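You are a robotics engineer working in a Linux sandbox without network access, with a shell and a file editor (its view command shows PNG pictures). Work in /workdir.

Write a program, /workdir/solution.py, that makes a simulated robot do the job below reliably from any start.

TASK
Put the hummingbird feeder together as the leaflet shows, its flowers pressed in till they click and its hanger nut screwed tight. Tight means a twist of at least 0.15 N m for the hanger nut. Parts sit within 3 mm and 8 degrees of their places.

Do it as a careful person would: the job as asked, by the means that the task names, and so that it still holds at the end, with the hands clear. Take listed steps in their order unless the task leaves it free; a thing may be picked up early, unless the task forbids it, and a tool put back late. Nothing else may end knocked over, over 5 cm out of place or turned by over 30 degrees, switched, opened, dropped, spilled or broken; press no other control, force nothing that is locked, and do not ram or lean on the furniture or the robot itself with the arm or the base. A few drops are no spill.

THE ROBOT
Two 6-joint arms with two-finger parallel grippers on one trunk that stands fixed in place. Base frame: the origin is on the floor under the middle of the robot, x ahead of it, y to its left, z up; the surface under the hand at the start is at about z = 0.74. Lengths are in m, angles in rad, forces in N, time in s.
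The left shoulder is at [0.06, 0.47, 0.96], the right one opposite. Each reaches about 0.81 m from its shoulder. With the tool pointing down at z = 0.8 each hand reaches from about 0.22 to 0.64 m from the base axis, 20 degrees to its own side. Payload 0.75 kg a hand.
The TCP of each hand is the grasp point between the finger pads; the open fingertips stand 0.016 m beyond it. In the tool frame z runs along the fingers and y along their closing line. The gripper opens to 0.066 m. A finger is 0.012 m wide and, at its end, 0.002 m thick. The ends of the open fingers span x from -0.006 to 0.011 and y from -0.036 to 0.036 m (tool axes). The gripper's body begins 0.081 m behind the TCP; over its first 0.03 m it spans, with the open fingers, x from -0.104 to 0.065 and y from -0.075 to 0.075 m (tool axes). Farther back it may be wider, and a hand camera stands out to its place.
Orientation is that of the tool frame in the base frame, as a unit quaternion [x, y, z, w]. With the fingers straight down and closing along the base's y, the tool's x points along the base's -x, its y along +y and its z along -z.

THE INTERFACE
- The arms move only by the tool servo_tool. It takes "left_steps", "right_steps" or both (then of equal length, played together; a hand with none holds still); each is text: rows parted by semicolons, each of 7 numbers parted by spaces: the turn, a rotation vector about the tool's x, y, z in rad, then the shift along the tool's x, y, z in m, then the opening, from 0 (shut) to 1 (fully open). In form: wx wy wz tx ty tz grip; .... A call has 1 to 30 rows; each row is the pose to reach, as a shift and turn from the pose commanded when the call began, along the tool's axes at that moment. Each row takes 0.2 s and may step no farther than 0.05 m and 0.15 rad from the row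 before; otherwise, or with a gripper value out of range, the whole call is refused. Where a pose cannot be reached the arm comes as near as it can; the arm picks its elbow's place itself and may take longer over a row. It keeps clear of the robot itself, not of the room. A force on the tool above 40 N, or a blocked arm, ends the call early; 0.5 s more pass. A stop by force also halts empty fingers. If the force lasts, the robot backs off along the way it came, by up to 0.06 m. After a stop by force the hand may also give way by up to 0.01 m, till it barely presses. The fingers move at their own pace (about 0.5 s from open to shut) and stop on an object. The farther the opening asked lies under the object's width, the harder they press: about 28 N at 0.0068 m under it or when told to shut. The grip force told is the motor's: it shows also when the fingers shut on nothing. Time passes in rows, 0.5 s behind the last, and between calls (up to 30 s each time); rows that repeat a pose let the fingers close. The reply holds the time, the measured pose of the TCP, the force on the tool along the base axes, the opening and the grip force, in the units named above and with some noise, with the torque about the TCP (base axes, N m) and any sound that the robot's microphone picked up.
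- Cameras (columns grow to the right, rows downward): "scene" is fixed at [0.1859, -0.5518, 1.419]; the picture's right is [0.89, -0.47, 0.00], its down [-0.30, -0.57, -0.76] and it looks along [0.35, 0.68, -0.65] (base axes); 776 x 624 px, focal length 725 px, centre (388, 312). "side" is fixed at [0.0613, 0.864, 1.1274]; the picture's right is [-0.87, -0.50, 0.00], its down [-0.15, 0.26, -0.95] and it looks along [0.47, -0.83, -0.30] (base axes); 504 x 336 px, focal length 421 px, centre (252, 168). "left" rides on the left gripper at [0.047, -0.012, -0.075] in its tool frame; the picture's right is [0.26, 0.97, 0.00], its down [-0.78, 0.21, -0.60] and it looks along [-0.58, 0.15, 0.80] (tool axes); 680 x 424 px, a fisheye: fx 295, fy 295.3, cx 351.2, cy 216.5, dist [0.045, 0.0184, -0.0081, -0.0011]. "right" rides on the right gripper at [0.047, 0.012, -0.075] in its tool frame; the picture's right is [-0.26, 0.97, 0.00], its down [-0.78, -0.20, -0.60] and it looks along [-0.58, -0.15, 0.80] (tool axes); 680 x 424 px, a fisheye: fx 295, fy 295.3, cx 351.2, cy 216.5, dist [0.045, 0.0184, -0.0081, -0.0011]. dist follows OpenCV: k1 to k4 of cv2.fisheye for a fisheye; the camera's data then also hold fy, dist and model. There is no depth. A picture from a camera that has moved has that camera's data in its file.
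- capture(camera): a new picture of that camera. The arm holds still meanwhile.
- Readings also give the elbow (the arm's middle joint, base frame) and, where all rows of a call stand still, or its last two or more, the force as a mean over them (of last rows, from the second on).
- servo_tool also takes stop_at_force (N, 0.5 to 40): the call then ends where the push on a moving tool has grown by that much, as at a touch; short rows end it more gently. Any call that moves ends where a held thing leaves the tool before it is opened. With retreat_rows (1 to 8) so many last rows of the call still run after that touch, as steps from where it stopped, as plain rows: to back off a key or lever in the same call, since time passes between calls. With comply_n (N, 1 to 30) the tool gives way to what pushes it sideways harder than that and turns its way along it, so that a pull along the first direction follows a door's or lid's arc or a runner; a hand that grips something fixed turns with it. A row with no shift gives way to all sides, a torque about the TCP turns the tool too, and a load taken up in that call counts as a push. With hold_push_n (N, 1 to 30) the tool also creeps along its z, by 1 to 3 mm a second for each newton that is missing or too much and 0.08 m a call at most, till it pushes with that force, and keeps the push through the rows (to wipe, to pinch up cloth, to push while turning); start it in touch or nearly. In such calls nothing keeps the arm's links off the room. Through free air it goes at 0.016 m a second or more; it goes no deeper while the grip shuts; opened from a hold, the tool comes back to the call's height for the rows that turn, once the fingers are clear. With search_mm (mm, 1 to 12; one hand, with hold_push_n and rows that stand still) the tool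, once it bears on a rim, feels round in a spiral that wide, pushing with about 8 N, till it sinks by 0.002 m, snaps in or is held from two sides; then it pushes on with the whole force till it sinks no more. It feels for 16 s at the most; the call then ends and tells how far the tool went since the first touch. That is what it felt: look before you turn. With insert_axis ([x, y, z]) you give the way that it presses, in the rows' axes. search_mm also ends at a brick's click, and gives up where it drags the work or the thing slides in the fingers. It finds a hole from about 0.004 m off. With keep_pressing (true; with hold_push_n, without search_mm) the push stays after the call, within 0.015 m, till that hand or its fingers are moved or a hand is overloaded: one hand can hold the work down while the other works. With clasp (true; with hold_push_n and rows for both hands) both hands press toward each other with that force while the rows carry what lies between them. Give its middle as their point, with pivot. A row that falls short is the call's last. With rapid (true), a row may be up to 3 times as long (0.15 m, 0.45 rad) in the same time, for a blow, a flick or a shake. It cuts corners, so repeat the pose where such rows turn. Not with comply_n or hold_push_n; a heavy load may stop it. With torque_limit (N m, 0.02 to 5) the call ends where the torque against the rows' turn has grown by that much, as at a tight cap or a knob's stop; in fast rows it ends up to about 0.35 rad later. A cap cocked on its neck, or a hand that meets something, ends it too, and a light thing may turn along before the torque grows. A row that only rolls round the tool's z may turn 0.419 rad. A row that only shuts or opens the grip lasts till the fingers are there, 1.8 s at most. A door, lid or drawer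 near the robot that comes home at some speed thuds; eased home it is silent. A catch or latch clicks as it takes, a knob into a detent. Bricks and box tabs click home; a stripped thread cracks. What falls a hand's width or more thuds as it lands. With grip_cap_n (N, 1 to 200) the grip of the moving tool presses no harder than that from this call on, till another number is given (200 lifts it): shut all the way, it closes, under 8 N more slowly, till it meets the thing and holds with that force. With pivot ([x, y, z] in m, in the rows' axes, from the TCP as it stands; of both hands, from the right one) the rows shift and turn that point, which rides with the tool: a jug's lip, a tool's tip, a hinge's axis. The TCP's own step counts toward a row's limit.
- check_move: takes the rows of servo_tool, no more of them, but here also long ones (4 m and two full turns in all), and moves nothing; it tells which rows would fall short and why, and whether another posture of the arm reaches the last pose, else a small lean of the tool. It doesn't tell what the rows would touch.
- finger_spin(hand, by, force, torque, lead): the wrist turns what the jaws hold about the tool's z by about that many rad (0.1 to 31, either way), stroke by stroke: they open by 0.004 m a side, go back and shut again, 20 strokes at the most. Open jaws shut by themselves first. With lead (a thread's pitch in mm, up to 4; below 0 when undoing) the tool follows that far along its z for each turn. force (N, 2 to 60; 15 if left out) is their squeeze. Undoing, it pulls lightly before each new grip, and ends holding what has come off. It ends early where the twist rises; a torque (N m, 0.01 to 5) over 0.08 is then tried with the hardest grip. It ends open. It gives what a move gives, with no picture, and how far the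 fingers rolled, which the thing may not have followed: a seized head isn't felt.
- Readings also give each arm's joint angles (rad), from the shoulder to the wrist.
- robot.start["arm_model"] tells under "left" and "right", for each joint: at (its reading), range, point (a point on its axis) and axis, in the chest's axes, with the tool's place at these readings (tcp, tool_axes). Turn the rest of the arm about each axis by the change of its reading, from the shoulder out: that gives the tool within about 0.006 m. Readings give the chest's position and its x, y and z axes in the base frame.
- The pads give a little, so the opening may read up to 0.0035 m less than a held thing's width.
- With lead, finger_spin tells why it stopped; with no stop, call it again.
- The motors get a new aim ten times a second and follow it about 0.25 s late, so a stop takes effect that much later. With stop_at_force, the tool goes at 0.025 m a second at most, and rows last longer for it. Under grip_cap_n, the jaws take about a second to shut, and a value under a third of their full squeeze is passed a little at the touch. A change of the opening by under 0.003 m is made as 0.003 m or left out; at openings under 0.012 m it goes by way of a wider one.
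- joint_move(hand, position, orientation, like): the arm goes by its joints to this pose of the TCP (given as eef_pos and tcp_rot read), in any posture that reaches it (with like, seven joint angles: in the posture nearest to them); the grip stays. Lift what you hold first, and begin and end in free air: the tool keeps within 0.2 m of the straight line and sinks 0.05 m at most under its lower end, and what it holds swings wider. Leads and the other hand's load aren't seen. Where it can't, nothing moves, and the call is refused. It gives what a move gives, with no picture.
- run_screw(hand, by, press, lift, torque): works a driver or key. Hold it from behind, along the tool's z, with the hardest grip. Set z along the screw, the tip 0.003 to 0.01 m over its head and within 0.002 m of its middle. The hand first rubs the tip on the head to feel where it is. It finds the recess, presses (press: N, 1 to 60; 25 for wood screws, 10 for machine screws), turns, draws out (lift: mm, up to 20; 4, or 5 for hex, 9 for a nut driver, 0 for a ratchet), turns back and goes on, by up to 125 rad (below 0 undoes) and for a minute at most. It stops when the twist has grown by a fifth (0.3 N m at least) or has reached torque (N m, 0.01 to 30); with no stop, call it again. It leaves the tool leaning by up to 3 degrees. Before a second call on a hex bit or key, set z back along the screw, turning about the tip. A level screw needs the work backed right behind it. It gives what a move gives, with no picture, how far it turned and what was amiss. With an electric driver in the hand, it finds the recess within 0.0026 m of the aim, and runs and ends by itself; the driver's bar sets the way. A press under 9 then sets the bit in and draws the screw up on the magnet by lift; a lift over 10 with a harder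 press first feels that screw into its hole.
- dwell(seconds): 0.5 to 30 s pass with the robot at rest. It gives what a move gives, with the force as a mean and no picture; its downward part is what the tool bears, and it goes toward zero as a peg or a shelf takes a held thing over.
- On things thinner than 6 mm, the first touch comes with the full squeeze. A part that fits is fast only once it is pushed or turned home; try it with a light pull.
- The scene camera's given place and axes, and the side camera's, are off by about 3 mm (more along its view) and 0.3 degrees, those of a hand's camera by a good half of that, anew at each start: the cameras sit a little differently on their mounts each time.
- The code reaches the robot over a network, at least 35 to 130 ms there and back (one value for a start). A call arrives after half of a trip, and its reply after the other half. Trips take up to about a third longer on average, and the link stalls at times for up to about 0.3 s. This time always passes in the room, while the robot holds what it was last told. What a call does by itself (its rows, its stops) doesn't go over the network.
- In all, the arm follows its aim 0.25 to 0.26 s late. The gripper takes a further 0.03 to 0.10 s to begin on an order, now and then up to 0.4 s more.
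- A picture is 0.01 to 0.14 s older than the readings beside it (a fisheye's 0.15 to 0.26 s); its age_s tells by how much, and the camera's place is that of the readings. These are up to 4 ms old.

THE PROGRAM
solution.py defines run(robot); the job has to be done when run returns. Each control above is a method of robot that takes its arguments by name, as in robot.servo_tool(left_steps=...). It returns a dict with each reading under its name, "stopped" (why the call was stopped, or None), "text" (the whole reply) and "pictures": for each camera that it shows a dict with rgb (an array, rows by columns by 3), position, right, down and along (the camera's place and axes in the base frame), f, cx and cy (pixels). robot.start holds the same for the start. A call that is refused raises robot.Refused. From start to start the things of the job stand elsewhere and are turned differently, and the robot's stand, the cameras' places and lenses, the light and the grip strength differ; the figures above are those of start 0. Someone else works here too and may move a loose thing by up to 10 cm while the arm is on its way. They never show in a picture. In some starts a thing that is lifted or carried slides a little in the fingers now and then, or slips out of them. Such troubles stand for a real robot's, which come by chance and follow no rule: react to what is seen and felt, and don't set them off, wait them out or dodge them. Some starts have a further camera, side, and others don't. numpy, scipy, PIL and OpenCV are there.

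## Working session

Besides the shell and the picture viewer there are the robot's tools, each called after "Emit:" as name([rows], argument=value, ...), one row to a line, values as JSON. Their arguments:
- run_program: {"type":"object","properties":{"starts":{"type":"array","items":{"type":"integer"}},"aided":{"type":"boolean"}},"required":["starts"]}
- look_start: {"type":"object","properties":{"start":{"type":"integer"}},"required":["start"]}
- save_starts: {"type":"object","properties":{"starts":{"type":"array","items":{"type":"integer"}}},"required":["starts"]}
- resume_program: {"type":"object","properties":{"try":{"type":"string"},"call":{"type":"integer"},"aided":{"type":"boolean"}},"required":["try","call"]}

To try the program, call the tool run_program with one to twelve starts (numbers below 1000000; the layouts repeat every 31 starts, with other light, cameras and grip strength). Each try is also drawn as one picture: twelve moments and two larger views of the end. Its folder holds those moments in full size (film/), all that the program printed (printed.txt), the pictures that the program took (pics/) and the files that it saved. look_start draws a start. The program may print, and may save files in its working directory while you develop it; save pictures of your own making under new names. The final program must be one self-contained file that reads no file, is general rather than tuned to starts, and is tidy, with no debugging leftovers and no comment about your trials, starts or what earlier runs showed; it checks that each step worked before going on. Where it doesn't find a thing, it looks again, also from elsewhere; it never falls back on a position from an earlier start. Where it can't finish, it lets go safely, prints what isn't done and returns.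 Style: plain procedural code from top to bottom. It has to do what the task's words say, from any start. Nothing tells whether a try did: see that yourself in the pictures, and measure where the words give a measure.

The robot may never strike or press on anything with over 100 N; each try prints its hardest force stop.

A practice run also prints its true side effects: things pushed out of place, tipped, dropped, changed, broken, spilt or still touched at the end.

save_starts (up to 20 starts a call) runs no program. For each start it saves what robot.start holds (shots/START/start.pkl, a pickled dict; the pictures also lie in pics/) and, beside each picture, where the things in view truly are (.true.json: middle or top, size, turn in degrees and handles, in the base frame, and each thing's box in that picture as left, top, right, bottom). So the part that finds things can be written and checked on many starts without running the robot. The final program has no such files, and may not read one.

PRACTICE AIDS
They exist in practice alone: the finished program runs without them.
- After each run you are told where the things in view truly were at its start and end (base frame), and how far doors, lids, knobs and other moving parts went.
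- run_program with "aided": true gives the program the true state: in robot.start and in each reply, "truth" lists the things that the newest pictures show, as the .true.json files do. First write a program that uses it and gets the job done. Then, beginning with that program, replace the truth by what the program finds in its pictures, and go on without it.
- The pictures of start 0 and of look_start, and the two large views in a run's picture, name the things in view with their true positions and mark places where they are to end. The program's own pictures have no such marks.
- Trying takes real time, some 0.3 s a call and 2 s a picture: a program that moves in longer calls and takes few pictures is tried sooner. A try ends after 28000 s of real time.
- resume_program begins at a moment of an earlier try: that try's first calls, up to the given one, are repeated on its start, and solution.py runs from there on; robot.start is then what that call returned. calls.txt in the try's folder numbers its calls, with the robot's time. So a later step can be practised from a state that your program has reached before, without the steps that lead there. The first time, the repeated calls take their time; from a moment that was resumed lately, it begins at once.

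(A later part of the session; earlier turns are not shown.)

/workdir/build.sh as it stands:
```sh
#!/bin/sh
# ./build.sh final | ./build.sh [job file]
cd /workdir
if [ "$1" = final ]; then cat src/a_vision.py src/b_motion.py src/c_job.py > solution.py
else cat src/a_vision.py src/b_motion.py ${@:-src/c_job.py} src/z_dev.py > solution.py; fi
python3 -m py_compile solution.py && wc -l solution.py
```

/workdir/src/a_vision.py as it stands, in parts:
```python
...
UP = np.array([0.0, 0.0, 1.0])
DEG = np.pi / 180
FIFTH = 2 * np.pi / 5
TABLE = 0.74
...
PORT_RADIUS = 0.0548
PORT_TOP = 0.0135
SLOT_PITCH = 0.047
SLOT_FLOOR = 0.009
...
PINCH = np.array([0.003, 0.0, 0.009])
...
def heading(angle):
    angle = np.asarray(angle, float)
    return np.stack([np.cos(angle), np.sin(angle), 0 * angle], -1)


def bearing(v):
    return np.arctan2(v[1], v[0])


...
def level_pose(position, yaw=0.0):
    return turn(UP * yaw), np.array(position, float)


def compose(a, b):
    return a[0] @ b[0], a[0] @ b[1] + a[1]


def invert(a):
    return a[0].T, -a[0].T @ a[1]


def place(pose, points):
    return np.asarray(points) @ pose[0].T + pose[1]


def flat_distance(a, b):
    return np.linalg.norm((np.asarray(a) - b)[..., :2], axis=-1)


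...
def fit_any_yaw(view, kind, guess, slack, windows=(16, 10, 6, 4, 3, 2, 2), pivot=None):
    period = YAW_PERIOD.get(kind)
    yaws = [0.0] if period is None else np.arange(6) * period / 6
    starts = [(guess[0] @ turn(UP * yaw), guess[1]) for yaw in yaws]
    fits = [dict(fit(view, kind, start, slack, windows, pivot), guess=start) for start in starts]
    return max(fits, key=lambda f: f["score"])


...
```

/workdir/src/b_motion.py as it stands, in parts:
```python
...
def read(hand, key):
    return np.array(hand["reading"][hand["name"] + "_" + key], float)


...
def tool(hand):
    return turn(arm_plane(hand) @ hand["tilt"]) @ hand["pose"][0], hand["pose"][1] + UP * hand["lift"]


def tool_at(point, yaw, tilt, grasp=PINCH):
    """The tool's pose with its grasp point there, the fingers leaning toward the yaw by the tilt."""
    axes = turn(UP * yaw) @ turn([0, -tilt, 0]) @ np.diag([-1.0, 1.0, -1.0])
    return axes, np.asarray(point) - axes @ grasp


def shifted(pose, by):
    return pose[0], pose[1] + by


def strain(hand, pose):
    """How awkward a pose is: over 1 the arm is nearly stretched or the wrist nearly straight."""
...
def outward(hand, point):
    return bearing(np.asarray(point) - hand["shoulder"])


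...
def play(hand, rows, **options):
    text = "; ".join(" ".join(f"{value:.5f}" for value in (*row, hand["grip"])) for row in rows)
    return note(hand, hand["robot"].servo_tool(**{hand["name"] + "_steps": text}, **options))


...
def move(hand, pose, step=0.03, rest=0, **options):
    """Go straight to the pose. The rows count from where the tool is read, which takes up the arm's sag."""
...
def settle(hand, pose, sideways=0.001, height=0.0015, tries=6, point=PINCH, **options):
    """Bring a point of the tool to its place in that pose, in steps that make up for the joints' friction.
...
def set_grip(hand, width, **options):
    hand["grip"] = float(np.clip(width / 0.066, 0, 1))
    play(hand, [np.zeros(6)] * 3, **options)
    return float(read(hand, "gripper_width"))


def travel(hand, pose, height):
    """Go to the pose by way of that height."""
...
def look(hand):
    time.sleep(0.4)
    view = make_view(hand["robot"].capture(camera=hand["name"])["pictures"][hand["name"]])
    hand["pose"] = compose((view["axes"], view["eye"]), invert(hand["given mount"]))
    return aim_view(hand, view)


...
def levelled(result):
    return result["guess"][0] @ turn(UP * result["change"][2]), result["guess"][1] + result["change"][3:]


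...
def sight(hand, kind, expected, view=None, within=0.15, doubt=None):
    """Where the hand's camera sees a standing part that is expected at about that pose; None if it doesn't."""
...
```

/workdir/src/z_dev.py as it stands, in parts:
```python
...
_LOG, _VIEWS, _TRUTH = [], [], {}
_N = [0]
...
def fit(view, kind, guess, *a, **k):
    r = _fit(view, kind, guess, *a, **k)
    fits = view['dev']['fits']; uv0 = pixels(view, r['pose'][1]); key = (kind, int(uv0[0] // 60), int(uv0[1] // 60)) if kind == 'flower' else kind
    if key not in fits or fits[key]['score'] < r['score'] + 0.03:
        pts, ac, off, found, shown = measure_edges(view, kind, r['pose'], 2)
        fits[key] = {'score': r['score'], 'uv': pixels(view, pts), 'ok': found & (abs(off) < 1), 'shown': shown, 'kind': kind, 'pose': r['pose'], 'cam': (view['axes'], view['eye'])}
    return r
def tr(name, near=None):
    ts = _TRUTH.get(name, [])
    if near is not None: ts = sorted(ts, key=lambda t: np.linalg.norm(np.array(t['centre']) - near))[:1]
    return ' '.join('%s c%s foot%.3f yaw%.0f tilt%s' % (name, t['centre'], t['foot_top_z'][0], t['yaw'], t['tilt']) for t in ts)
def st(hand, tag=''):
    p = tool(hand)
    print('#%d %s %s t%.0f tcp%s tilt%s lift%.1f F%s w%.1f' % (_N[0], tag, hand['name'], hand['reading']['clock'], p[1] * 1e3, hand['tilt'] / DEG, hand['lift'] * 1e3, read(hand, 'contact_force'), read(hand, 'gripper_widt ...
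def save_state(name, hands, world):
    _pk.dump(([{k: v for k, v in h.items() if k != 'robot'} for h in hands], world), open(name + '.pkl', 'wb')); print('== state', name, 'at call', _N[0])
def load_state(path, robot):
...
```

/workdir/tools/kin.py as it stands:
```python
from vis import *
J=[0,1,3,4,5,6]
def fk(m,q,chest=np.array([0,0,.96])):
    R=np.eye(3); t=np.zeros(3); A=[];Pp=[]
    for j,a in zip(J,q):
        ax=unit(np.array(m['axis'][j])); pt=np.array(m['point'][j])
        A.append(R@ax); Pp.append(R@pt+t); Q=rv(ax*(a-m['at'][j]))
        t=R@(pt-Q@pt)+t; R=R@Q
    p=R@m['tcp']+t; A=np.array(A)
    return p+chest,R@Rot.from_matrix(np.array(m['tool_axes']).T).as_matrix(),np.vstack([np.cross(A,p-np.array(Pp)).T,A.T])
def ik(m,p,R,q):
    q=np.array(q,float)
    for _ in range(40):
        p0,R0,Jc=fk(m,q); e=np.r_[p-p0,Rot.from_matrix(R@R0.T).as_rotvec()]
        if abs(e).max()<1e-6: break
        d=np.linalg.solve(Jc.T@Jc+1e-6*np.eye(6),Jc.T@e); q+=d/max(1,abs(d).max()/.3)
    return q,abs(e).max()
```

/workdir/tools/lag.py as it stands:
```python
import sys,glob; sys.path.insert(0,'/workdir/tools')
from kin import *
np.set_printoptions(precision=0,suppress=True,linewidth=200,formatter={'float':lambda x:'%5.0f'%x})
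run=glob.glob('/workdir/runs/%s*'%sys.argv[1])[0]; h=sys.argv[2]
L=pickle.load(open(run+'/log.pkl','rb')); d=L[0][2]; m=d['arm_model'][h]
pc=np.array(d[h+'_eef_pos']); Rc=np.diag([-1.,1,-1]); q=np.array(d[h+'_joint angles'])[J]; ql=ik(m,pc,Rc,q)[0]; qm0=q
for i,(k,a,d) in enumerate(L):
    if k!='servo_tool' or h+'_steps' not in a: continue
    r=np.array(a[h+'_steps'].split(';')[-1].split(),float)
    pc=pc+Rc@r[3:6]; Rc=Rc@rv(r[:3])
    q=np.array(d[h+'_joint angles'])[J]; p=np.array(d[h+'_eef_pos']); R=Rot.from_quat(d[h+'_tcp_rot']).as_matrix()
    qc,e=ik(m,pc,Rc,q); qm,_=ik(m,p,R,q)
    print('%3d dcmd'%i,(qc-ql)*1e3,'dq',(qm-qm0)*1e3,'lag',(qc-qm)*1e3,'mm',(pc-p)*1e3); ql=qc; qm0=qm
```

Emit:
resume_program(try="005_start0", call=37, aided=true)

```text
start 0: the program ran to its end; ended at 112 s after 65 calls; force stops 0; side effects: none; picture: runs/007_start0/film.png
truly, at the start (base frame, m): feeder dish middle [0.535, 0.095, 0.789], turned -121.0 degrees; feeder cover middle [0.42, 0.371, 0.755], turned -109.0 degrees; ant moat cup middle [0.571, -0.108, 0.754], turned -122.0 degrees; flower port middle [0.483, -0.061, 0.761], turned -92.0 degrees; flower port middle [0.481, -0.108, 0.761], turned -92.0 degrees; flower port middle [0.479, -0.155, 0.761], turned -92.0 degrees; flower port middle [0.477, -0.202, 0.761], turned -92.0 degrees; flower port middle [0.475, -0.249, 0.761], turned -92.0 degrees; hanger nut middle [0.583, -0.219, 0.766], turned -119.0 degrees; flower holder middle [0.479, -0.155, 0.749], turned -92.0 degrees
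truly, at the end (base frame, m): feeder dish middle [0.286, -0.058, 0.789], turned -132.0 degrees; feeder cover middle [0.286, -0.058, 0.782], turned -93.0 degrees; ant moat cup middle [0.571, -0.108, 0.754], turned -122.0 degrees; flower port middle [0.483, -0.061, 0.761], turned -92.0 degrees; flower port middle [0.481, -0.108, 0.761], turned -92.0 degrees; flower port middle [0.479, -0.155, 0.761], turned -92.0 degrees; flower port middle [0.477, -0.202, 0.761], turned -92.0 degrees; flower port middle [0.475, -0.249, 0.761], turned -92.0 degrees; hanger nut middle [0.583, -0.219, 0.766], turned -119.0 degrees; flower holder middle [0.479, -0.155, 0.749], turned -92.0 degrees
.2] [ 0.  -0.3] 0.79
      feeder cover c[0.289, -0.057, 0.854] foot0.838 yaw-92 tilt0 feeder dish c[0.286, -0.058, 0.789] foot0.740 yaw-132 tilt0
   [46 servo_tool] stopped in row 4 (left hand): the force on the tool changed by as much as was asked; the commanded pose now lies on the row's line, as far along as the tool got
#46 pushed left t93 tcp[292.7 -53.3 864. ] tilt[ 3.4 -0.6  0. ] lift-1.0 F[-1.7  5.2 -2.1] w30.4
  dish score 0.20 after dish moved [0. 0. 0.] rel right [ 2.3  3.2 89.9] rel first [ 2.3  3.2 89.9] rel left [ 2.4  0.9 90.3] tilt [0.5 0.2] [ 0.  -0.1] 0.85
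      feeder cover c[0.288, -0.057, 0.845] foot0.829 yaw-93 tilt0 feeder dish c[0.286, -0.058, 0.789] foot0.740 yaw-132 tilt0
  dish score 0.21 off 0 dish moved [0. 0. 0.] rel right [ -0.    0.7 100.2] rel first [ -0.    0.7 100.2] rel left [  0.1  -1.6 100.6] tilt [0.3 0.9] [-0.2  0.5] 0.79
      feeder cover c[0.286, -0.059, 0.856] foot0.839 yaw-93 tilt1 feeder dish c[0.286, -0.058, 0.789] foot0.740 yaw-132 tilt0
   [58 servo_tool] stopped in row 4 (left hand): the force on the tool changed by as much as was asked; the commanded pose now lies on the row's line, as far along as the tool got
#58 pushed left t105 tcp[290.  -56.  872.8] tilt[ 3.4 -0.6  0. ] lift-1.0 F[ 3.7 -8.4  0.7] w30.4
  dish score 0.21 after dish moved [0. 0. 0.] rel right [ 0.1  0.3 98.6] rel first [ 0.1  0.3 98.6] rel left [-0.3 -2.2 99. ] tilt [0.3 0.9] [-0.1  0.6] 0.81
      feeder cover c[0.286, -0.06, 0.854] foot0.837 yaw-93 tilt1 feeder dish c[0.286, -0.058, 0.789] foot0.740 yaw-132 tilt0
   [61 servo_tool] stopped in row 4 (left hand): the force on the tool changed by as much as was asked; the commanded pose now lies on the row's line, as far along as the tool got
#61 pushed left t108 tcp[289.1 -52.9 879.5] tilt[ 3.4 -0.6  0. ] lift-1.0 F[-4.2  9.9 -2.8] w30.4
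  dish score 0.58 down dish moved [-0.5 -0.2  0. ] rel right [ -0.3   4.1 107.2] rel first [ -0.8   3.9 107.2] rel left [ -1.3   1.5 105.8] tilt [0.5 0. ] [ 0.1 -0.3] 0.82
      feeder cover c[0.285, -0.056, 0.862] foot0.846 yaw-93 tilt1 feeder dish c[0.286, -0.058, 0.789] foot0.740 yaw-132 tilt0
   [64 servo_tool] left hand out of reach, approached as far as the arm can: row 5 (row 5: the arm is stretched; short by 0.005 m and 0.0 rad)
cover [289.7 -54.6 765.2] [ 0.4  0.4 -1.5  2.5 -0.6 -0.7] 0.694949494949495 feeder cover c[0.286, -0.058, 0.782] foot0.767 yaw-93 tilt0 feeder dish c[0.286, -0.058, 0.789] foot0.740 yaw-132 tilt0
== state s3 at call 65
```

```bash
cd /workdir && grep -v "^      feeder" runs/007_start0/printed.txt | sed -n '11,24p' | cut -c1-200; python3 tools/ov.py 007 view/g.png 2 2.5 200,110,540,340 19 46 47 62
```

```text
cover [420.3 372.3 740. ] feeder cover c[0.42, 0.371, 0.755] foot0.740 yaw-109 tilt0
#14  left t55 tcp[423.4 371.1 774.1] tilt[ 2.  -0.6  0. ] lift-0.5 F[ 0.8 -0.7  3.4] w65.9
#15 shut left t57 tcp[423.4 371.6 773.8] tilt[ 2.  -0.6  0. ] lift-0.5 F[2.1 0.6 2.9] w30.4
#16 lifted left t60 tcp[417.5 372.4 886.7] tilt[ 2.  -0.6  0. ] lift-0.5 F[ 1.   0.6 -5.1] w30.4
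held cover [293.6 -53.5 885.7] [ 0.  -0.5 -0.   0.4  0.3  0.1] 0.630098452883263 feeder cover c[0.291, -0.057, 0.901] foot0.877 yaw-92 tilt4
  dish score 0.78 high dish moved [-0.6 -0.8  0. ] rel right [  7.    3.5 146.7] rel first [  6.4   2.6 146.7] rel left [  6.3   0.5 145.7] tilt [-3.6  1.6] [-3.9  1.1] 0.67
#27 hover left t74 tcp[291.3 -55.3 878. ] tilt[ 3.4 -0.6  0. ] lift-1.0 F[  8.8 -15.9  -0.9] w30.4
  dish score 0.61 hover dish moved [-0.3 -0.2  0. ] rel right [  1.4   1.4 103.2] rel first [  1.2   1.2 103.2] rel left [  1.   -1.4 104.2] tilt [0.2 0.7] [-0.1  0.4] 0.81
== state s2 at call 28
  dish score 0.62 off 6 dish moved [-0.2 -0.2  0. ] rel right [  6.1   4.5 102. ] rel first [  5.9   4.3 102. ] rel left [  5.5   1.5 102.4] tilt [0.2 0.5] [-0.2  0.2] 0.80
   [38 servo_tool] stopped in row 7 (left hand): the force on the tool changed by as much as was asked; the commanded pose now lies on the row's line, as far along as the tool got
#38 pushed left t86 tcp[296.9 -55.  865.3] tilt[ 3.4 -0.6  0. ] lift-1.0 F[ 3.3 -6.2  1.6] w30.4
  dish score 0.21 after dish moved [0. 0. 0.] rel right [ 7.1  0.6 91. ] rel first [ 7.1  0.6 91. ] rel left [ 6.9 -1.5 91.5] tilt [-0.2  1.6] [-0.6  1.1] 0.85
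  dish score 0.57 off 3 dish moved [-0.3 -0.2  0. ] rel right [ 3.4  3.7 98.9] rel first [ 3.2  3.5 98.9] rel left [ 2.6  1.3 99.5] tilt [0.5 0.2] [ 0.  -0.3] 0.79
```

View /workdir/view/g.png

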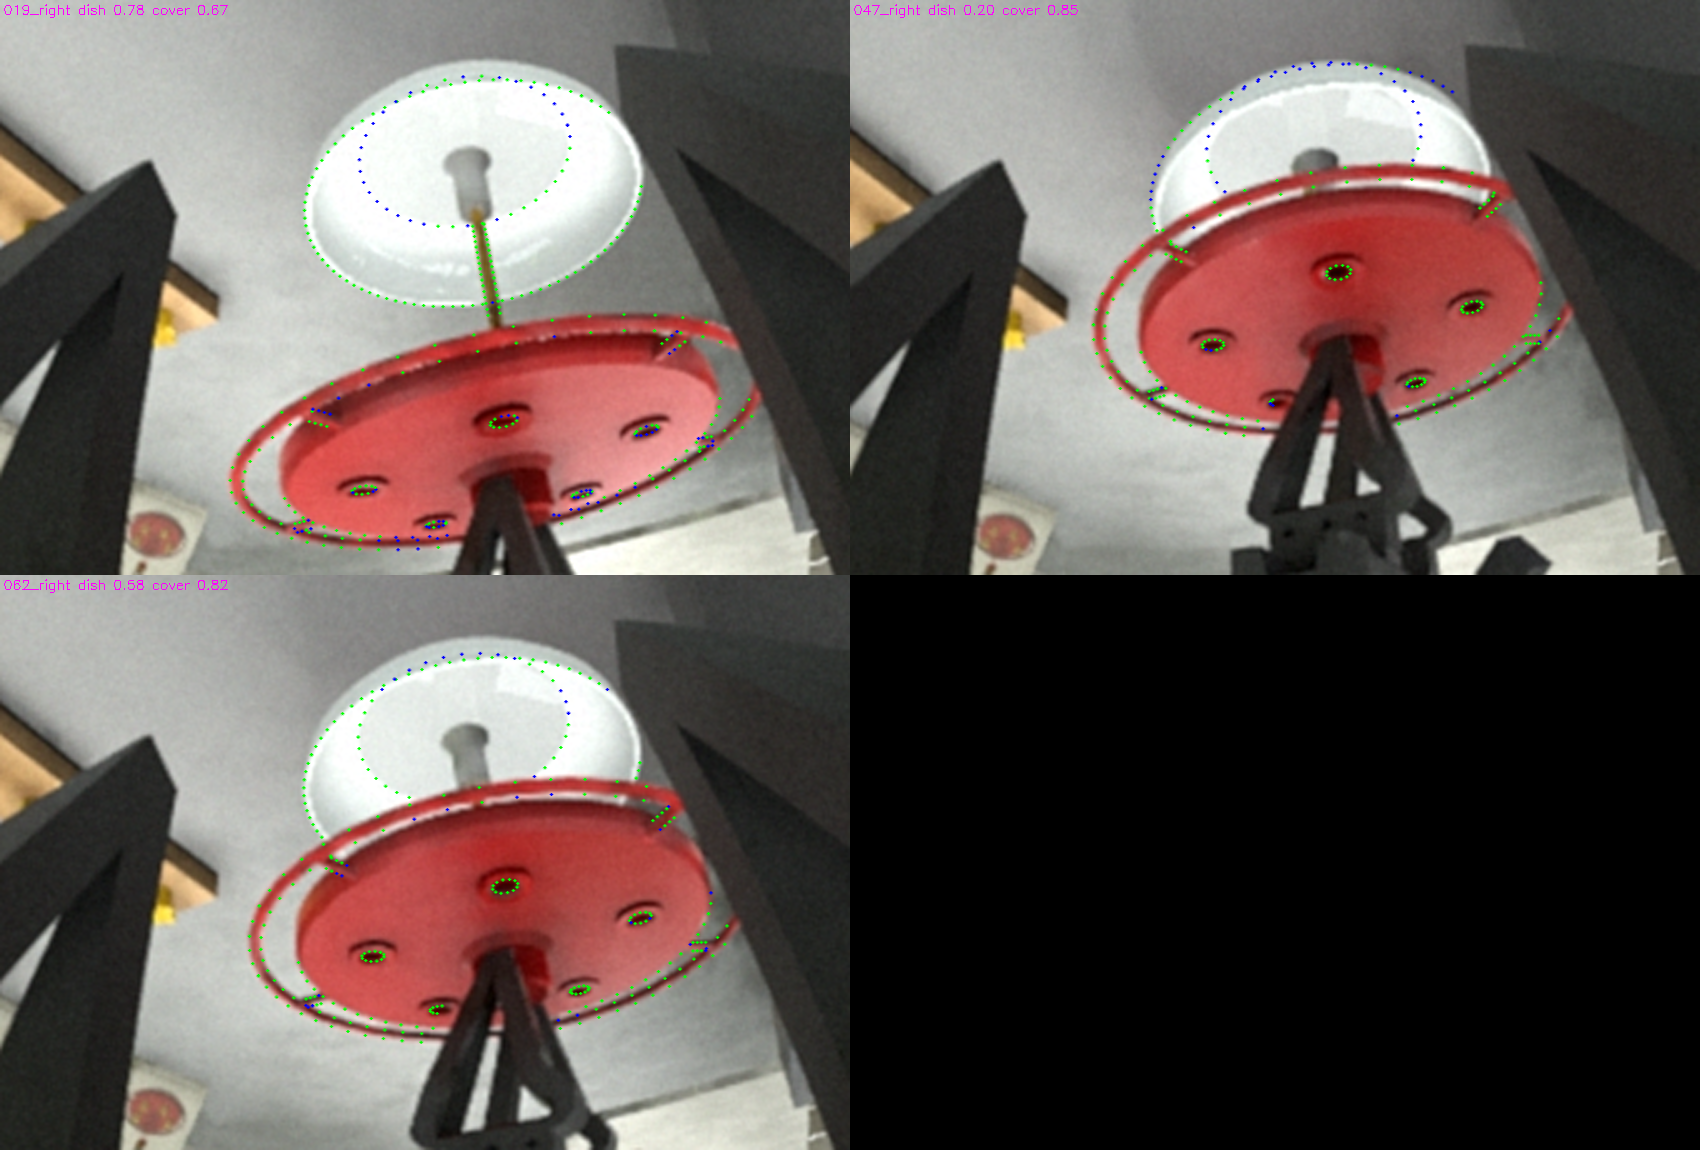

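```bash
cd /workdir && sed -i "s/d=L\[0\]\[2\]; m=d\['arm_model'\]\[h\]/d=[e for k,a,e in L if h+'_eef_pos' in e][0]; m=pickle.load(open('\/workdir\/shots\/0\/start.pkl','rb'))['arm_model'][h]/; s/Rc=np.diag(\[-1.,1,-1\])/Rc=Rot.from_quat(d[h+'_tcp_rot']).as_matrix()/" tools/lag.py && sed -i "s/'mm',(pc-p)\*1e3)/'F',np.array(d[h+'_contact_force']),'STOP' if d['stopped'] else '')/" tools/lag.py && python3 tools/lag.py 007 left | sed -n '8,60p'
```

```text
 15 dcmd [   -0     0    -0     0    -0    -0] dq [    0    -1     3    -3    -4    -4] lag [    6    15    -0   -58     2    49] F [    2     1     3] 
 16 dcmd [   12  -262  -107     1   369    12] dq [    1  -242   -90   -13   363    24] lag [   18    -5   -18   -44     8    37] F [    1     1    -5] 
 17 dcmd [  885   682 -1217    11   490  1144] dq [  899   647 -1216   -29   494  1170] lag [    4    31   -19    -4     4    10] F [   -6    14    -3] 
 20 dcmd [  -12    63    18    53   -34   -14] dq [   -4    74   -10    53   -22    -0] lag [   -3    19    10    -5    -9    -3] F [   -4     8    -1] 
 21 dcmd [   -8    -7    25    -0   -14   -15] dq [   -9    -1    28     1   -19    -9] lag [   -2    13     6    -6    -3    -9] F [    3    -8     0] 
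 22 dcmd [    1    -7     2    -1     1    -6] dq [   -0    -1     3     0     7    -6] lag [   -0     7     6    -6   -10    -9] F [   -5     9    -4] 
 23 dcmd [    2    -6    -0    -1    -7    -0] dq [    1    -1     2    -0   -14    -8] lag [    0     1     3    -7    -2    -2] F [    4   -10    -1] 
 24 dcmd [    1    -5    -3    -1     8     8] dq [   -1    -0     1     0     4    -0] lag [    2    -4     0    -8     2     7] F [    7   -13    -3] 
 25 dcmd [    2    -5    -4    -1     4     8] dq [    0    -5     1    -4     4     7] lag [    3    -4    -5    -4     2     8] F [    7   -13    -4] 
 26 dcmd [    1     0    -0     4    -5     1] dq [    0    -2     2    -1    -4     6] lag [    4    -2    -7     1     1     3] F [    6   -13    -2] 
 27 dcmd [    1     2    -3     5    -0    -5] dq [   -0     1   -14     6     5     0] lag [    5    -2     4    -1    -4    -2] F [    9   -16    -1] 
 29 dcmd [   -9     2     7    -2    -1   -15] dq [   -0     1     8     0    -5    -9] lag [   -4    -1     2    -2    -1    -8] F [    7   -16    -1] 
 30 dcmd [   -9     1     0    -2     1    -7] dq [  -11    -3     9     2    -0   -10] lag [   -1     3    -6    -6     0    -5] F [    1    -4    -3] 
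 31 dcmd [    2     3    -5    -3    -2     3] dq [    1     1   -14    -3     9    -0] lag [    0     5     2    -6   -10    -2] F [   -2     4    -2] 
 32 dcmd [    2     1     6    -0    -8     3] dq [   -0     1    -2     1    -1    -0] lag [    2     5     9    -8   -17     2] F [   -2     4    -2] 
 33 dcmd [    2     1     7    -1    -7     4] dq [    0    -2     4    -3   -15    -0] lag [    4     8    12    -6    -9     6] F [    4    -7    -0] 
 34 dcmd [    2     2     3     1     8     4] dq [    0     1    16    -1    -3     1] lag [    6     9    -1    -4     1     9] F [    6   -13    -0] 
 35 dcmd [    2     2    -4     2     0     2] dq [   -0    -3     5     2    -1    -0] lag [    8    14   -10    -3     3    11] F [   -2     5    -3] 
 36 dcmd [    2     5   -10     0     2     2] dq [    3     0   -17    -1    10     2] lag [    7    18    -3    -2    -4    11] F [   -4     8    -1] 
 38 dcmd [   -1    24    62     2   -81    -5] dq [    0    -0    37     0   -54     1] lag [    5    43    23    -0   -31     6] F [    3    -6     2] STOP
 40 dcmd [   -1    -5   -69     1    97     3] dq [    1    -0   -79     3   104     1] lag [    3    38    33    -2   -39     7] F [   -6    13    -3] 
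 41 dcmd [    3     5    31    -1   -39     5] dq [   -1     1    25     1   -36    -1] lag [    7    42    39    -4   -43    13] F [   -0     1     2] 
 42 dcmd [    4     3    12    -2    -8     6] dq [    0    -1    30    -2   -24     9] lag [   11    46    21    -3   -26    10] F [    1     0    -1] 
 43 dcmd [    4     4    -7     1     6    -4] dq [    3     3    -9    -1    16    -1] lag [   12    46    23    -2   -37     7] F [   -5    12    -1] 
 44 dcmd [    1     1    -1     1    -8    -3] dq [    2     8   -14    -1     4     0] lag [   11    40    36    -0   -48     3] F [   -8    14    -2] 
 46 dcmd [   -1    20    61     3   -86    -9] dq [   -0     1    29     2   -34    -2] lag [   10    59    67     1  -100    -3] F [   -2     5    -2] STOP
 48 dcmd [   -1   -26   -33    -0    57     1] dq [   -0     1   -56     1    72    -2] lag [    9    32    90    -1  -115     0] F [   -1     3    -4] 
 49 dcmd [    4    -5    27    -1   -40     7] dq [    4     1    12    -3   -35     3] lag [    9    26   105     2  -120     4] F [    9   -17    -1] 
 50 dcmd [    0    -7    20     2    -9     3] dq [    1   -14    35    -2   -18    10] lag [    9    33    90     6  -112    -2] F [    8   -17    -2] 
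 51 dcmd [   -1     3    -6     4     3    -7] dq [   -1     2    -4     6     3    -1] lag [    9    34    88     3  -111    -8] F [    6   -13    -2] 
 52 dcmd [   -0     2    -3    -3     1    -5] dq [    0    -0     0     0     0     0] lag [    8    36    84     1  -110   -13] F [    6   -13    -2] 
 53 dcmd [   -0     2    -4    -3     1    -5] dq [    0    -3     6    -5    -2    -8] lag [    8    42    75     3  -107   -11] F [   -1     1    -4] 
 54 dcmd [   -1     5    -9     2     3     2] dq [    0     4   -20    -0    11    -1] lag [    7    42    86     5  -116    -9] F [   -2     6    -4] 
 55 dcmd [   -1     3     4     2    -3     3] dq [    0    -3    -1     3    -1     0] lag [    6    48    91     4  -118    -6] F [   -2     5    -2] 
 56 dcmd [   -1     6     3    -1     0     3] dq [   -0     0    17     0   -17    -1] lag [    5    54    77     4  -100    -2] F [    4   -11     0] 
 58 dcmd [   -1    38    30     0   -59    -1] dq [   -0     2     3     3    -5     1] lag [    5    91   104     1  -154    -4] F [    4    -8     1] STOP
 60 dcmd [   -1   -16   -24    -4    50     5] dq [    0    -1   -33    -2    58    -0] lag [    4    77   114    -0  -163     2] F [   -2     8    -4] 
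 61 dcmd [   -1   152    25     3  -190    -8] dq [    0    -1    15    -1   -22     1] lag [    2   230   123     3  -331    -7] F [   -4    10    -3] STOP
 63 dcmd [    0    -0     0     0    -0    -0] dq [   -0     2   -15    -0    13     3] lag [    3   228   139     3  -344   -10] F [   -4    11    -2] 
 64 dcmd [    0  -149   -15    -3   163    12] dq [    1   116  -477     1   352    25] lag [    2   -37   601    -1  -533   -23] F [   -2     4     0] 
```

```bash
cd /workdir && cat >> src/b_motion.py <<'E'


def press(hand, force, rows=8, **options):
    """Creep straight down till the tool pushes with that force."""
    down = [round(float(v), 4) for v in hand["pose"][0].T @ -UP]
    return play(hand, [np.zeros(6)] * rows, hold_push_n=force, insert_axis=down, **options)
E
cat > exp/e5.py <<'E'
def run(robot):
    hands, world = load_state('/workdir/runs/007_start0/s2.pkl', robot); left, right = hands
    dish, held, yaw = world['dish'], world['held'], world['yaw']
    def cov(p): return compose(level_pose(p, yaw), invert(held))
    def rel(tag):
        c = compose(tool(left), held)
        print(_N[0], tag, 't', left['reading']['clock'], (c[1] - dish[1]) * 1e3, 'tilt', c[0][:2, 2] / DEG, 'F', read(left, 'contact_force'), tr('feeder cover')[13:], tr('feeder dish')[12:])
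    robot.capture(camera='right')
    for off, search in (((0.009, 0), 0), ((0.006, 0), 0), ((0.004, 0), 0), ((-0.003, 0), 0), ((0, 0.004), 0), ((0.005, 0), 6)):
        o = np.array([*off, 0]) + (np.array(_TRUTH['feeder dish'][0]['centre']) - [0.286, -0.058, 0.789]) * [1, 1, 0]
        settle(left, cov(dish[1] + o + UP * 0.097), 0.001, 0.003, 5, held[1]); rel('hover %s' % (off,))
        press(left, 3, 8); rel('  pressed')
        if search: press(left, 8, 8, search_mm=search); rel('  searched')
        else: press(left, 3, 8); rel('  pressed')
        robot.capture(camera='right'); rel('  later')
        move(left, shifted(tool(left), UP * (0.86 - compose(tool(left), held)[1][2])), 0.01)
E
./build.sh exp/e5.py
```

```text
651 solution.py
```

Emit:
resume_program(try="007_start0", call=65, aided=true)

```text
start 0: the program ran to its end; ended at 141 s after 48 calls; force stops 0; side effects: hb cover is still touched; picture: runs/008_start0/film.png
truly, at the start (base frame, m): feeder dish middle [0.535, 0.095, 0.789], turned -121.0 degrees; feeder cover middle [0.42, 0.371, 0.755], turned -109.0 degrees; ant moat cup middle [0.571, -0.108, 0.754], turned -122.0 degrees; flower port middle [0.483, -0.061, 0.761], turned -92.0 degrees; flower port middle [0.481, -0.108, 0.761], turned -92.0 degrees; flower port middle [0.479, -0.155, 0.761], turned -92.0 degrees; flower port middle [0.477, -0.202, 0.761], turned -92.0 degrees; flower port middle [0.475, -0.249, 0.761], turned -92.0 degrees; hanger nut middle [0.583, -0.219, 0.766], turned -119.0 degrees; flower holder middle [0.479, -0.155, 0.749], turned -92.0 degrees
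truly, at the end (base frame, m): feeder dish middle [0.278, -0.044, 0.789], turned -132.0 degrees; feeder cover middle [0.29, -0.048, 0.861], turned -94.0 degrees; ant moat cup middle [0.571, -0.108, 0.754], turned -122.0 degrees; flower port middle [0.483, -0.061, 0.761], turned -92.0 degrees; flower port middle [0.481, -0.108, 0.761], turned -92.0 degrees; flower port middle [0.479, -0.155, 0.761], turned -92.0 degrees; flower port middle [0.477, -0.202, 0.761], turned -92.0 degrees; flower port middle [0.475, -0.249, 0.761], turned -92.0 degrees; hanger nut middle [0.583, -0.219, 0.766], turned -119.0 degrees; flower holder middle [0.479, -0.155, 0.749], turned -92.0 degrees
oot0.800 yaw-93 tilt1 c[0.289, -0.06, 0.789] foot0.740 yaw-132 tilt0
24   later t 102.5 [ 4.7 -3.1 63.6] tilt [-0.5  1.3] F [ 0.7 -0.7  2.2] c[0.29, -0.061, 0.818] foot0.800 yaw-93 tilt1 c[0.289, -0.06, 0.789] foot0.740 yaw-132 tilt0
29 hover (-0.003, 0) t 108.2 [-1.5  2.2 96.2] tilt [-0.2 -0.1] F [  8.8 -16.8  -1.1] c[0.284, -0.056, 0.851] foot0.835 yaw-93 tilt0 c[0.288, -0.056, 0.789] foot0.740 yaw-132 tilt0
30   pressed t 110.3 [-0.2  0.8 82.6] tilt [-0.7  0.7] F [ 4.8 -8.7 -0.1] c[0.285, -0.057, 0.838] foot0.820 yaw-93 tilt1 c[0.286, -0.056, 0.789] foot0.740 yaw-132 tilt0
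31   pressed t 112.5 [ 1.  -1.3 68.1] tilt [-1.   1.4] F [-1.6  2.9  0.7] c[0.286, -0.059, 0.823] foot0.804 yaw-93 tilt2 c[0.286, -0.058, 0.789] foot0.740 yaw-132 tilt0
32   later t 112.5 [ 1.  -1.3 68.1] tilt [-1.   1.4] F [-1.6  2.9  0.7] c[0.286, -0.059, 0.823] foot0.804 yaw-93 tilt2 c[0.286, -0.058, 0.789] foot0.740 yaw-132 tilt0
35 hover (0, 0.004) t 116.4 [-2.4  7.4 99.6] tilt [0.  0.1] F [  6.3 -16.6  -2. ] c[0.284, -0.05, 0.854] foot0.837 yaw-93 tilt1 c[0.284, -0.054, 0.789] foot0.740 yaw-133 tilt0
36   pressed t 118.5 [-1.1  5.3 86.4] tilt [-0.4  1.2] F [ 3.1 -7.2  0.4] c[0.285, -0.052, 0.841] foot0.824 yaw-93 tilt1 c[0.284, -0.053, 0.789] foot0.740 yaw-133 tilt0
37   pressed t 120.7 [ 0.   3.2 71.1] tilt [-0.8  1.7] F [ 0.  -0.2  2.2] c[0.285, -0.054, 0.826] foot0.807 yaw-93 tilt2 c[0.285, -0.054, 0.789] foot0.740 yaw-132 tilt0
38   later t 120.7 [ 0.   3.2 71.1] tilt [-0.8  1.7] F [ 0.  -0.2  2.2] c[0.285, -0.054, 0.826] foot0.807 yaw-93 tilt2 c[0.285, -0.054, 0.789] foot0.740 yaw-132 tilt0
44 hover (0.005, 0) t 127.4 [  3.7   9.4 102.8] tilt [-0.3 -0. ] F [-5.6 12.9 -1.3] c[0.29, -0.048, 0.858] foot0.842 yaw-92 tilt0 c[0.283, -0.049, 0.789] foot0.740 yaw-133 tilt0
45   pressed t 129.5 [ 6.1  5.6 91.2] tilt [-0.8  0.9] F [ 4.  -6.8 10.4] c[0.292, -0.052, 0.846] foot0.829 yaw-92 tilt1 c[0.283, -0.049, 0.789] foot0.740 yaw-133 tilt0
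   [46 servo_tool] the left tool went since the first touch: [0.0026, 0.0004, -0.0056] | stopped in row 8 (left hand): it sank and bears again, or is held from two sides; the commanded pose is now the measured one
46   searched t 139.9 [ 9.1  5.6 85.5] tilt [-1.4  1.8] F [-0.4  0.7 -0.2] c[0.292, -0.051, 0.842] foot0.788 yaw-94 tilt21 c[0.278, -0.044, 0.789] foot0.740 yaw-132 tilt0
47   later t 139.9 [ 9.1  5.6 85.5] tilt [-1.4  1.8] F [-0.4  0.7 -0.2] c[0.292, -0.051, 0.842] foot0.788 yaw-94 tilt21 c[0.278, -0.044, 0.789] foot0.740 yaw-132 tilt0
```

```bash
cd /workdir && sed -n '1,3p;62,68p' runs/007_start0/calls.txt; tail -2 runs/007_start0/calls.txt; cut -c1-260 runs/008_start0/printed.txt
```

```text
1 1.6 s servo_tool
2 3.0 s servo_tool
3 3.0 s capture
62 72.6 s servo_tool
63 73.5 s servo_tool
64 74.5 s servo_tool
65 75.0 s capture
66 76.2 s servo_tool
67 77.1 s servo_tool
68 78.1 s servo_tool
101 111.9 s servo_tool
102 112.4 s capture
6 hover (0.009, 0) t 79.9 [ 9.9  1.  92. ] tilt [ 0.2 -0.3] F [  6.2 -11.4   0.3] c[0.296, -0.057, 0.847] foot0.830 yaw-93 tilt0 c[0.286, -0.058, 0.789] foot0.740 yaw-132 tilt0
7   pressed t 82.1 [10.7 -0.5 91.3] tilt [-0.2  0.3] F [ 3.5 -7.6  3.9] c[0.296, -0.058, 0.846] foot0.830 yaw-93 tilt1 c[0.286, -0.058, 0.789] foot0.740 yaw-132 tilt0
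8   pressed t 84.2 [10.7 -0.6 91.3] tilt [-0.2  0.4] F [ 4.1 -7.6  2.8] c[0.296, -0.058, 0.846] foot0.830 yaw-93 tilt1 c[0.286, -0.058, 0.789] foot0.740 yaw-132 tilt0
9   later t 84.2 [10.7 -0.6 91.3] tilt [-0.2  0.4] F [ 4.1 -7.6  2.8] c[0.296, -0.058, 0.846] foot0.830 yaw-93 tilt1 c[0.286, -0.058, 0.789] foot0.740 yaw-132 tilt0
15 hover (0.006, 0) t 90.6 [ 6.1 -0.1 95.7] tilt [-0.2 -0.1] F [-0.7  0.6 -4.4] c[0.292, -0.058, 0.851] foot0.835 yaw-92 tilt0 c[0.286, -0.058, 0.789] foot0.740 yaw-132 tilt0
16   pressed t 92.8 [ 8.2 -5.9 91.5] tilt [-1.   1.6] F [ 4.8 -9.5  4. ] c[0.294, -0.063, 0.846] foot0.827 yaw-93 tilt2 c[0.286, -0.058, 0.789] foot0.740 yaw-132 tilt0
17   pressed t 95.0 [ 8.3 -6.1 91.5] tilt [-1.   1.6] F [ 3.8 -7.   2.9] c[0.294, -0.063, 0.846] foot0.827 yaw-93 tilt2 c[0.286, -0.058, 0.789] foot0.740 yaw-132 tilt0
18   later t 95.0 [ 8.3 -6.1 91.5] tilt [-1.   1.6] F [ 3.8 -7.   2.9] c[0.294, -0.063, 0.846] foot0.827 yaw-93 tilt2 c[0.286, -0.058, 0.789] foot0.740 yaw-132 tilt0
21 hover (0.004, 0) t 98.2 [ 3.8  0.6 95.9] tilt [ 0.2 -0.1] F [  6.8 -13.3  -0.7] c[0.29, -0.057, 0.851] foot0.834 yaw-93 tilt1 c[0.286, -0.058, 0.789] foot0.740 yaw-132 tilt0
22   pressed t 100.3 [ 3.7 -1.5 80.3] tilt [-0.2  0.7] F [ 3.1 -6.6  0.2] c[0.289, -0.059, 0.835] foot0.818 yaw-93 tilt1 c[0.289, -0.059, 0.789] foot0.740 yaw-132 tilt0
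23   pressed t 102.5 [ 4.7 -3.1 63.6] tilt [-0.5  1.3] F [ 0.7 -0.7  2.2] c[0.29, -0.061, 0.818] foot0.800 yaw-93 tilt1 c[0.289, -0.06, 0.789] foot0.740 yaw-132 tilt0
24   later t 102.5 [ 4.7 -3.1 63.6] tilt [-0.5  1.3] F [ 0.7 -0.7  2.2] c[0.29, -0.061, 0.818] foot0.800 yaw-93 tilt1 c[0.289, -0.06, 0.789] foot0.740 yaw-132 tilt0
29 hover (-0.003, 0) t 108.2 [-1.5  2.2 96.2] tilt [-0.2 -0.1] F [  8.8 -16.8  -1.1] c[0.284, -0.056, 0.851] foot0.835 yaw-93 tilt0 c[0.288, -0.056, 0.789] foot0.740 yaw-132 tilt0
30   pressed t 110.3 [-0.2  0.8 82.6] tilt [-0.7  0.7] F [ 4.8 -8.7 -0.1] c[0.285, -0.057, 0.838] foot0.820 yaw-93 tilt1 c[0.286, -0.056, 0.789] foot0.740 yaw-132 tilt0
31   pressed t 112.5 [ 1.  -1.3 68.1] tilt [-1.   1.4] F [-1.6  2.9  0.7] c[0.286, -0.059, 0.823] foot0.804 yaw-93 tilt2 c[0.286, -0.058, 0.789] foot0.740 yaw-132 tilt0
32   later t 112.5 [ 1.  -1.3 68.1] tilt [-1.   1.4] F [-1.6  2.9  0.7] c[0.286, -0.059, 0.823] foot0.804 yaw-93 tilt2 c[0.286, -0.058, 0.789] foot0.740 yaw-132 tilt0
35 hover (0, 0.004) t 116.4 [-2.4  7.4 99.6] tilt [0.  0.1] F [  6.3 -16.6  -2. ] c[0.284, -0.05, 0.854] foot0.837 yaw-93 tilt1 c[0.284, -0.054, 0.789] foot0.740 yaw-133 tilt0
36   pressed t 118.5 [-1.1  5.3 86.4] tilt [-0.4  1.2] F [ 3.1 -7.2  0.4] c[0.285, -0.052, 0.841] foot0.824 yaw-93 tilt1 c[0.284, -0.053, 0.789] foot0.740 yaw-133 tilt0
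37   pressed t 120.7 [ 0.   3.2 71.1] tilt [-0.8  1.7] F [ 0.  -0.2  2.2] c[0.285, -0.054, 0.826] foot0.807 yaw-93 tilt2 c[0.285, -0.054, 0.789] foot0.740 yaw-132 tilt0
38   later t 120.7 [ 0.   3.2 71.1] tilt [-0.8  1.7] F [ 0.  -0.2  2.2] c[0.285, -0.054, 0.826] foot0.807 yaw-93 tilt2 c[0.285, -0.054, 0.789] foot0.740 yaw-132 tilt0
44 hover (0.005, 0) t 127.4 [  3.7   9.4 102.8] tilt [-0.3 -0. ] F [-5.6 12.9 -1.3] c[0.29, -0.048, 0.858] foot0.842 yaw-92 tilt0 c[0.283, -0.049, 0.789] foot0.740 yaw-133 tilt0
45   pressed t 129.5 [ 6.1  5.6 91.2] tilt [-0.8  0.9] F [ 4.  -6.8 10.4] c[0.292, -0.052, 0.846] foot0.829 yaw-92 tilt1 c[0.283, -0.049, 0.789] foot0.740 yaw-133 tilt0
   [46 servo_tool] the left tool went since the first touch: [0.0026, 0.0004, -0.0056] | stopped in row 8 (left hand): it sank and bears again, or is held from two sides; the commanded pose is now the measured one
46   searched t 139.9 [ 9.1  5.6 85.5] tilt [-1.4  1.8] F [-0.4  0.7 -0.2] c[0.292, -0.051, 0.842] foot0.788 yaw-94 tilt21 c[0.278, -0.044, 0.789] foot0.740 yaw-132 tilt0
47   later t 139.9 [ 9.1  5.6 85.5] tilt [-1.4  1.8] F [-0.4  0.7 -0.2] c[0.292, -0.051, 0.842] foot0.788 yaw-94 tilt21 c[0.278, -0.044, 0.789] foot0.740 yaw-132 tilt0
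```

```bash
cd /workdir
cat > exp/e6.py <<'E'
def run(robot):
    hands, world = load_state('/workdir/runs/007_start0/s3.pkl', robot); left, right = hands
    move(left, tool_at([0.33, 0.25, 0.97], 0.0, 0.0))
    def at(p): return axes, p - axes @ PINCH
    cover = level_pose(world['rdish'][1] + UP * 0.027, world['yaw'])
    holder = world['holder']
    tilt = 15 * DEG
    right["grip"] = 0.042 / 0.066
    axes = tool_at(cover[1], outward(right, cover[1]) - 0.4, tilt)[0]
    travel(right, at(cover[1] + UP * 0.11 - heading(outward(right, cover[1])) * 0.03), 0.88)
    cover = sight(right, 'cover', cover); print('cover', cover[1] * 1e3, bearing(cover[0][:, 0]) / DEG, tr('feeder cover')); st(right)
    axes = tool_at(holder[1], outward(right, holder[1]) - 0.4, tilt)[0]
    move(right, at(holder[1] + UP * 0.14))
    holder = sight(right, 'holder', holder); print('holder', holder[1] * 1e3, bearing(holder[0][:, 0]) / DEG, tr('flower holder')); st(right)
    holder = holder[0], holder[1] * [1, 1, 0] + UP * TABLE
    world.update(cover=cover, holder=holder)
    slots = place(holder, [[k * SLOT_PITCH, 0, SLOT_FLOOR] for k in range(-2, 3)])
    slot = slots[np.argmin(flat_distance(slots, right['shoulder']))]
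    flower = level_pose(slot, bearing(holder[0][:, 0]) - 18 * DEG)
    yaw = outward(right, slot) - 0.6; print('strain', strain(right, tool_at(slot, yaw, tilt)))
    axes = tool_at(slot, yaw, tilt)[0]
    move(right, at(slot + UP * 0.07))
    for h in (0.024, 0.0):
        v = look(right)
        r = fit_any_yaw(v, 'flower', flower, (0.001, 0.3, 0.03, 0.003)); flower = levelled(r); print('flower', flower[1] * 1e3, bearing(flower[0][:, 0]) / DEG, r['score'], tr('flower port', slot)); st(right)
        settle(right, at(flower[1] + UP * (0.021 + h)), 0.001, 0.0015); st(right, 'settled')
    v = look(right)
    r = fit(v, 'flower', flower, (0.001, 0.3, 0.03, 0.003)); flower = levelled(r); print('flower', flower[1] * 1e3, bearing(flower[0][:, 0]) / DEG, r['score'], tr('flower port', slot)); st(right)
    print('in tool', compose(invert(tool(right)), flower)[1] * 1e3)
    set_grip(right, 0.0); st(right, 'shut')
    held = compose(invert(tool(right)), flower)
    look(right); print(tr('flower port', slot))
    move(right, shifted(tool(right), UP * 0.04), 0.008); st(right, 'lifted')
    v = look(right); r = fit(v, 'free flower', compose(tool(right), held), (0.1, 0.3, 0.003, 0.003)); print('held', r['pose'][1] * 1e3, r['change'] * [57, 57, 57, 1e3, 1e3, 1e3], r['score'], tr('flower port', slot))
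    held = compose(invert(tool(right)), r['pose'])
    ports = place(cover, heading(np.arange(5) * FIFTH) * PORT_RADIUS + UP * PORT_TOP)
    k = np.argmin(flat_distance(ports, right['shoulder'])); port = ports[k]
    move(right, shifted(tool(right), UP * 0.03))
    axes = tool_at(port, outward(right, port) - 0.5, tilt)[0]
    move(right, at(port + UP * 0.07)); settle(right, at(port + UP * 0.04), 0.003, 0.004)
    v = look(right); cover = sight(right, 'cover', cover, v); print('cover', cover[1] * 1e3, bearing(cover[0][:, 0]) / DEG, tr('feeder cover')); st(right)
    r = fit(v, 'free flower', compose(tool(right), held), (0.1, 0.3, 0.003, 0.003)); print('held', r['pose'][1] * 1e3, r['pose'][0][:2, 2] / DEG, r['change'] * [57, 57, 57, 1e3, 1e3, 1e3], r['score'], tr('flower port', port))
    world.update(cover=cover, held=compose(invert(tool(right)), r['pose']), k=k); save_state('s4', hands, world)
E
./build.sh exp/e6.py
```

```text
678 solution.py
```

Emit:
resume_program(try="007_start0", call=102, aided=true)

```text
start 0: the program ran to its end; ended at 133 s after 18 calls; force stops 0; side effects: none; picture: runs/009_start0/film.png
truly, at the start (base frame, m): feeder dish middle [0.535, 0.095, 0.789], turned -121.0 degrees; feeder cover middle [0.42, 0.371, 0.755], turned -109.0 degrees; ant moat cup middle [0.571, -0.108, 0.754], turned -122.0 degrees; flower port middle [0.483, -0.061, 0.761], turned -92.0 degrees; flower port middle [0.481, -0.108, 0.761], turned -92.0 degrees; flower port middle [0.479, -0.155, 0.761], turned -92.0 degrees; flower port middle [0.477, -0.202, 0.761], turned -92.0 degrees; flower port middle [0.475, -0.249, 0.761], turned -92.0 degrees; hanger nut middle [0.583, -0.219, 0.766], turned -119.0 degrees; flower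 holder middle [0.479, -0.155, 0.749], turned -92.0 degrees
truly, at the end (base frame, m): feeder dish middle [0.286, -0.058, 0.789], turned -132.0 degrees; feeder cover middle [0.286, -0.058, 0.782], turned -93.0 degrees; ant moat cup middle [0.571, -0.108, 0.754], turned -122.0 degrees; flower port middle [0.483, -0.061, 0.761], turned -92.0 degrees; flower port middle [0.481, -0.108, 0.761], turned -92.0 degrees; flower port middle [0.479, -0.155, 0.761], turned -92.0 degrees; flower port middle [0.477, -0.202, 0.761], turned -92.0 degrees; flower port middle [0.475, -0.249, 0.761], turned -92.0 degrees; hanger nut middle [0.583, -0.219, 0.766], turned -119.0 degrees; flower holder middle [0.479, -0.155, 0.749], turned -92.0 degrees
cover [287.6 -61.6 767. ] 34.46909353152897 feeder cover c[0.286, -0.058, 0.782] foot0.767 yaw-93 tilt0
#3  right t117 tcp[267.7 -88.1 887.2] tilt[-0.2 -1.3  0. ] lift3.8 F[-2.3 -6.6 -0.1] w42.1
holder [ 478.8 -157.8  742.5] 89.0235363999077 flower holder c[0.479, -0.155, 0.749] foot0.740 yaw-92 tilt0
#5  right t120 tcp[ 484.1 -149.4  888.1] tilt[-0.2 -1.3  0. ] lift3.8 F[-8.3 -7.6 -0.9] w42.1
strain 0.14062809327075543
flower [ 475.6 -252.7  751.3] 106.66060771415454 0.8153846153846154 flower port c[0.475, -0.249, 0.761] foot0.749 yaw-92 tilt0
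#7  right t122 tcp[ 479.2 -249.2  822. ] tilt[-0.2 -1.3  0. ] lift3.8 F[ 8.4  5.7 -3.4] w42.1
#13 settled right t129 tcp[ 475.5 -253.5  803.8] tilt[-0.2 -1.3  0. ] lift3.8 F[-7.3 -4.9  2.2] w42.1
flower [ 475.4 -253.   752. ] 178.76208238440336 0.7230769230769231 flower port c[0.475, -0.249, 0.761] foot0.749 yaw-92 tilt0
#14  right t129 tcp[ 476.3 -253.7  803.7] tilt[-0.2 -1.3  0. ] lift3.8 F[-7.3 -4.9  2.2] w42.1
#17 settled right t133 tcp[ 476.1 -253.8  782.5] tilt[-0.2 -1.3  0. ] lift3.8 F[1.1 0.3 3. ] w42.1
Traceback (most recent call last):
  File "solution.py", line 675, in run
    try: _run(_Proxy(robot))
         ~~~~^^^^^^^^^^^^^^^
  File "solution.py", line 605, in run
    r = fit(v, 'flower', flower, (0.001, 0.3, 0.03, 0.003)); flower = levelled(r); print('flower', flower[1] * 1e3, bearing(flower[0][:, 0]) / DEG, r['score'], tr('flower port', slot)); st(right)
                                                                      ~~~~~~~~^^^
  File "solution.py", line 542, in levelled
    return result["guess"][0] @ turn(UP * result["change"][2]), result["guess"][1] + result["change"][3:]
           ~~~~~~^^^^^^^^^
KeyError: 'guess'
```

```bash
cd /workdir && cut -c1-220 runs/009_start0/printed.txt; python3 tools/ov.py 009 view/g.png 3 1.6 150,20,530,320
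```

```text
cover [287.6 -61.6 767. ] 34.46909353152897 feeder cover c[0.286, -0.058, 0.782] foot0.767 yaw-93 tilt0
#3  right t117 tcp[267.7 -88.1 887.2] tilt[-0.2 -1.3  0. ] lift3.8 F[-2.3 -6.6 -0.1] w42.1
holder [ 478.8 -157.8  742.5] 89.0235363999077 flower holder c[0.479, -0.155, 0.749] foot0.740 yaw-92 tilt0
#5  right t120 tcp[ 484.1 -149.4  888.1] tilt[-0.2 -1.3  0. ] lift3.8 F[-8.3 -7.6 -0.9] w42.1
strain 0.14062809327075543
flower [ 475.6 -252.7  751.3] 106.66060771415454 0.8153846153846154 flower port c[0.475, -0.249, 0.761] foot0.749 yaw-92 tilt0
#7  right t122 tcp[ 479.2 -249.2  822. ] tilt[-0.2 -1.3  0. ] lift3.8 F[ 8.4  5.7 -3.4] w42.1
#13 settled right t129 tcp[ 475.5 -253.5  803.8] tilt[-0.2 -1.3  0. ] lift3.8 F[-7.3 -4.9  2.2] w42.1
flower [ 475.4 -253.   752. ] 178.76208238440336 0.7230769230769231 flower port c[0.475, -0.249, 0.761] foot0.749 yaw-92 tilt0
#14  right t129 tcp[ 476.3 -253.7  803.7] tilt[-0.2 -1.3  0. ] lift3.8 F[-7.3 -4.9  2.2] w42.1
#17 settled right t133 tcp[ 476.1 -253.8  782.5] tilt[-0.2 -1.3  0. ] lift3.8 F[1.1 0.3 3. ] w42.1
Traceback (most recent call last):
  File "solution.py", line 675, in run
    try: _run(_Proxy(robot))
         ~~~~^^^^^^^^^^^^^^^
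  File "solution.py", line 605, in run
    r = fit(v, 'flower', flower, (0.001, 0.3, 0.03, 0.003)); flower = levelled(r); print('flower', flower[1] * 1e3, bearing(flower[0][:, 0]) / DEG, r['score'], tr('flower port', slot)); st(right)
                                                                      ~~~~~~~~^^^
  File "solution.py", line 542, in levelled
    return result["guess"][0] @ turn(UP * result["change"][2]), result["guess"][1] + result["change"][3:]
           ~~~~~~^^^^^^^^^
KeyError: 'guess'

['003_right', '005_right', '007_right', '014_right', '018_right']
```

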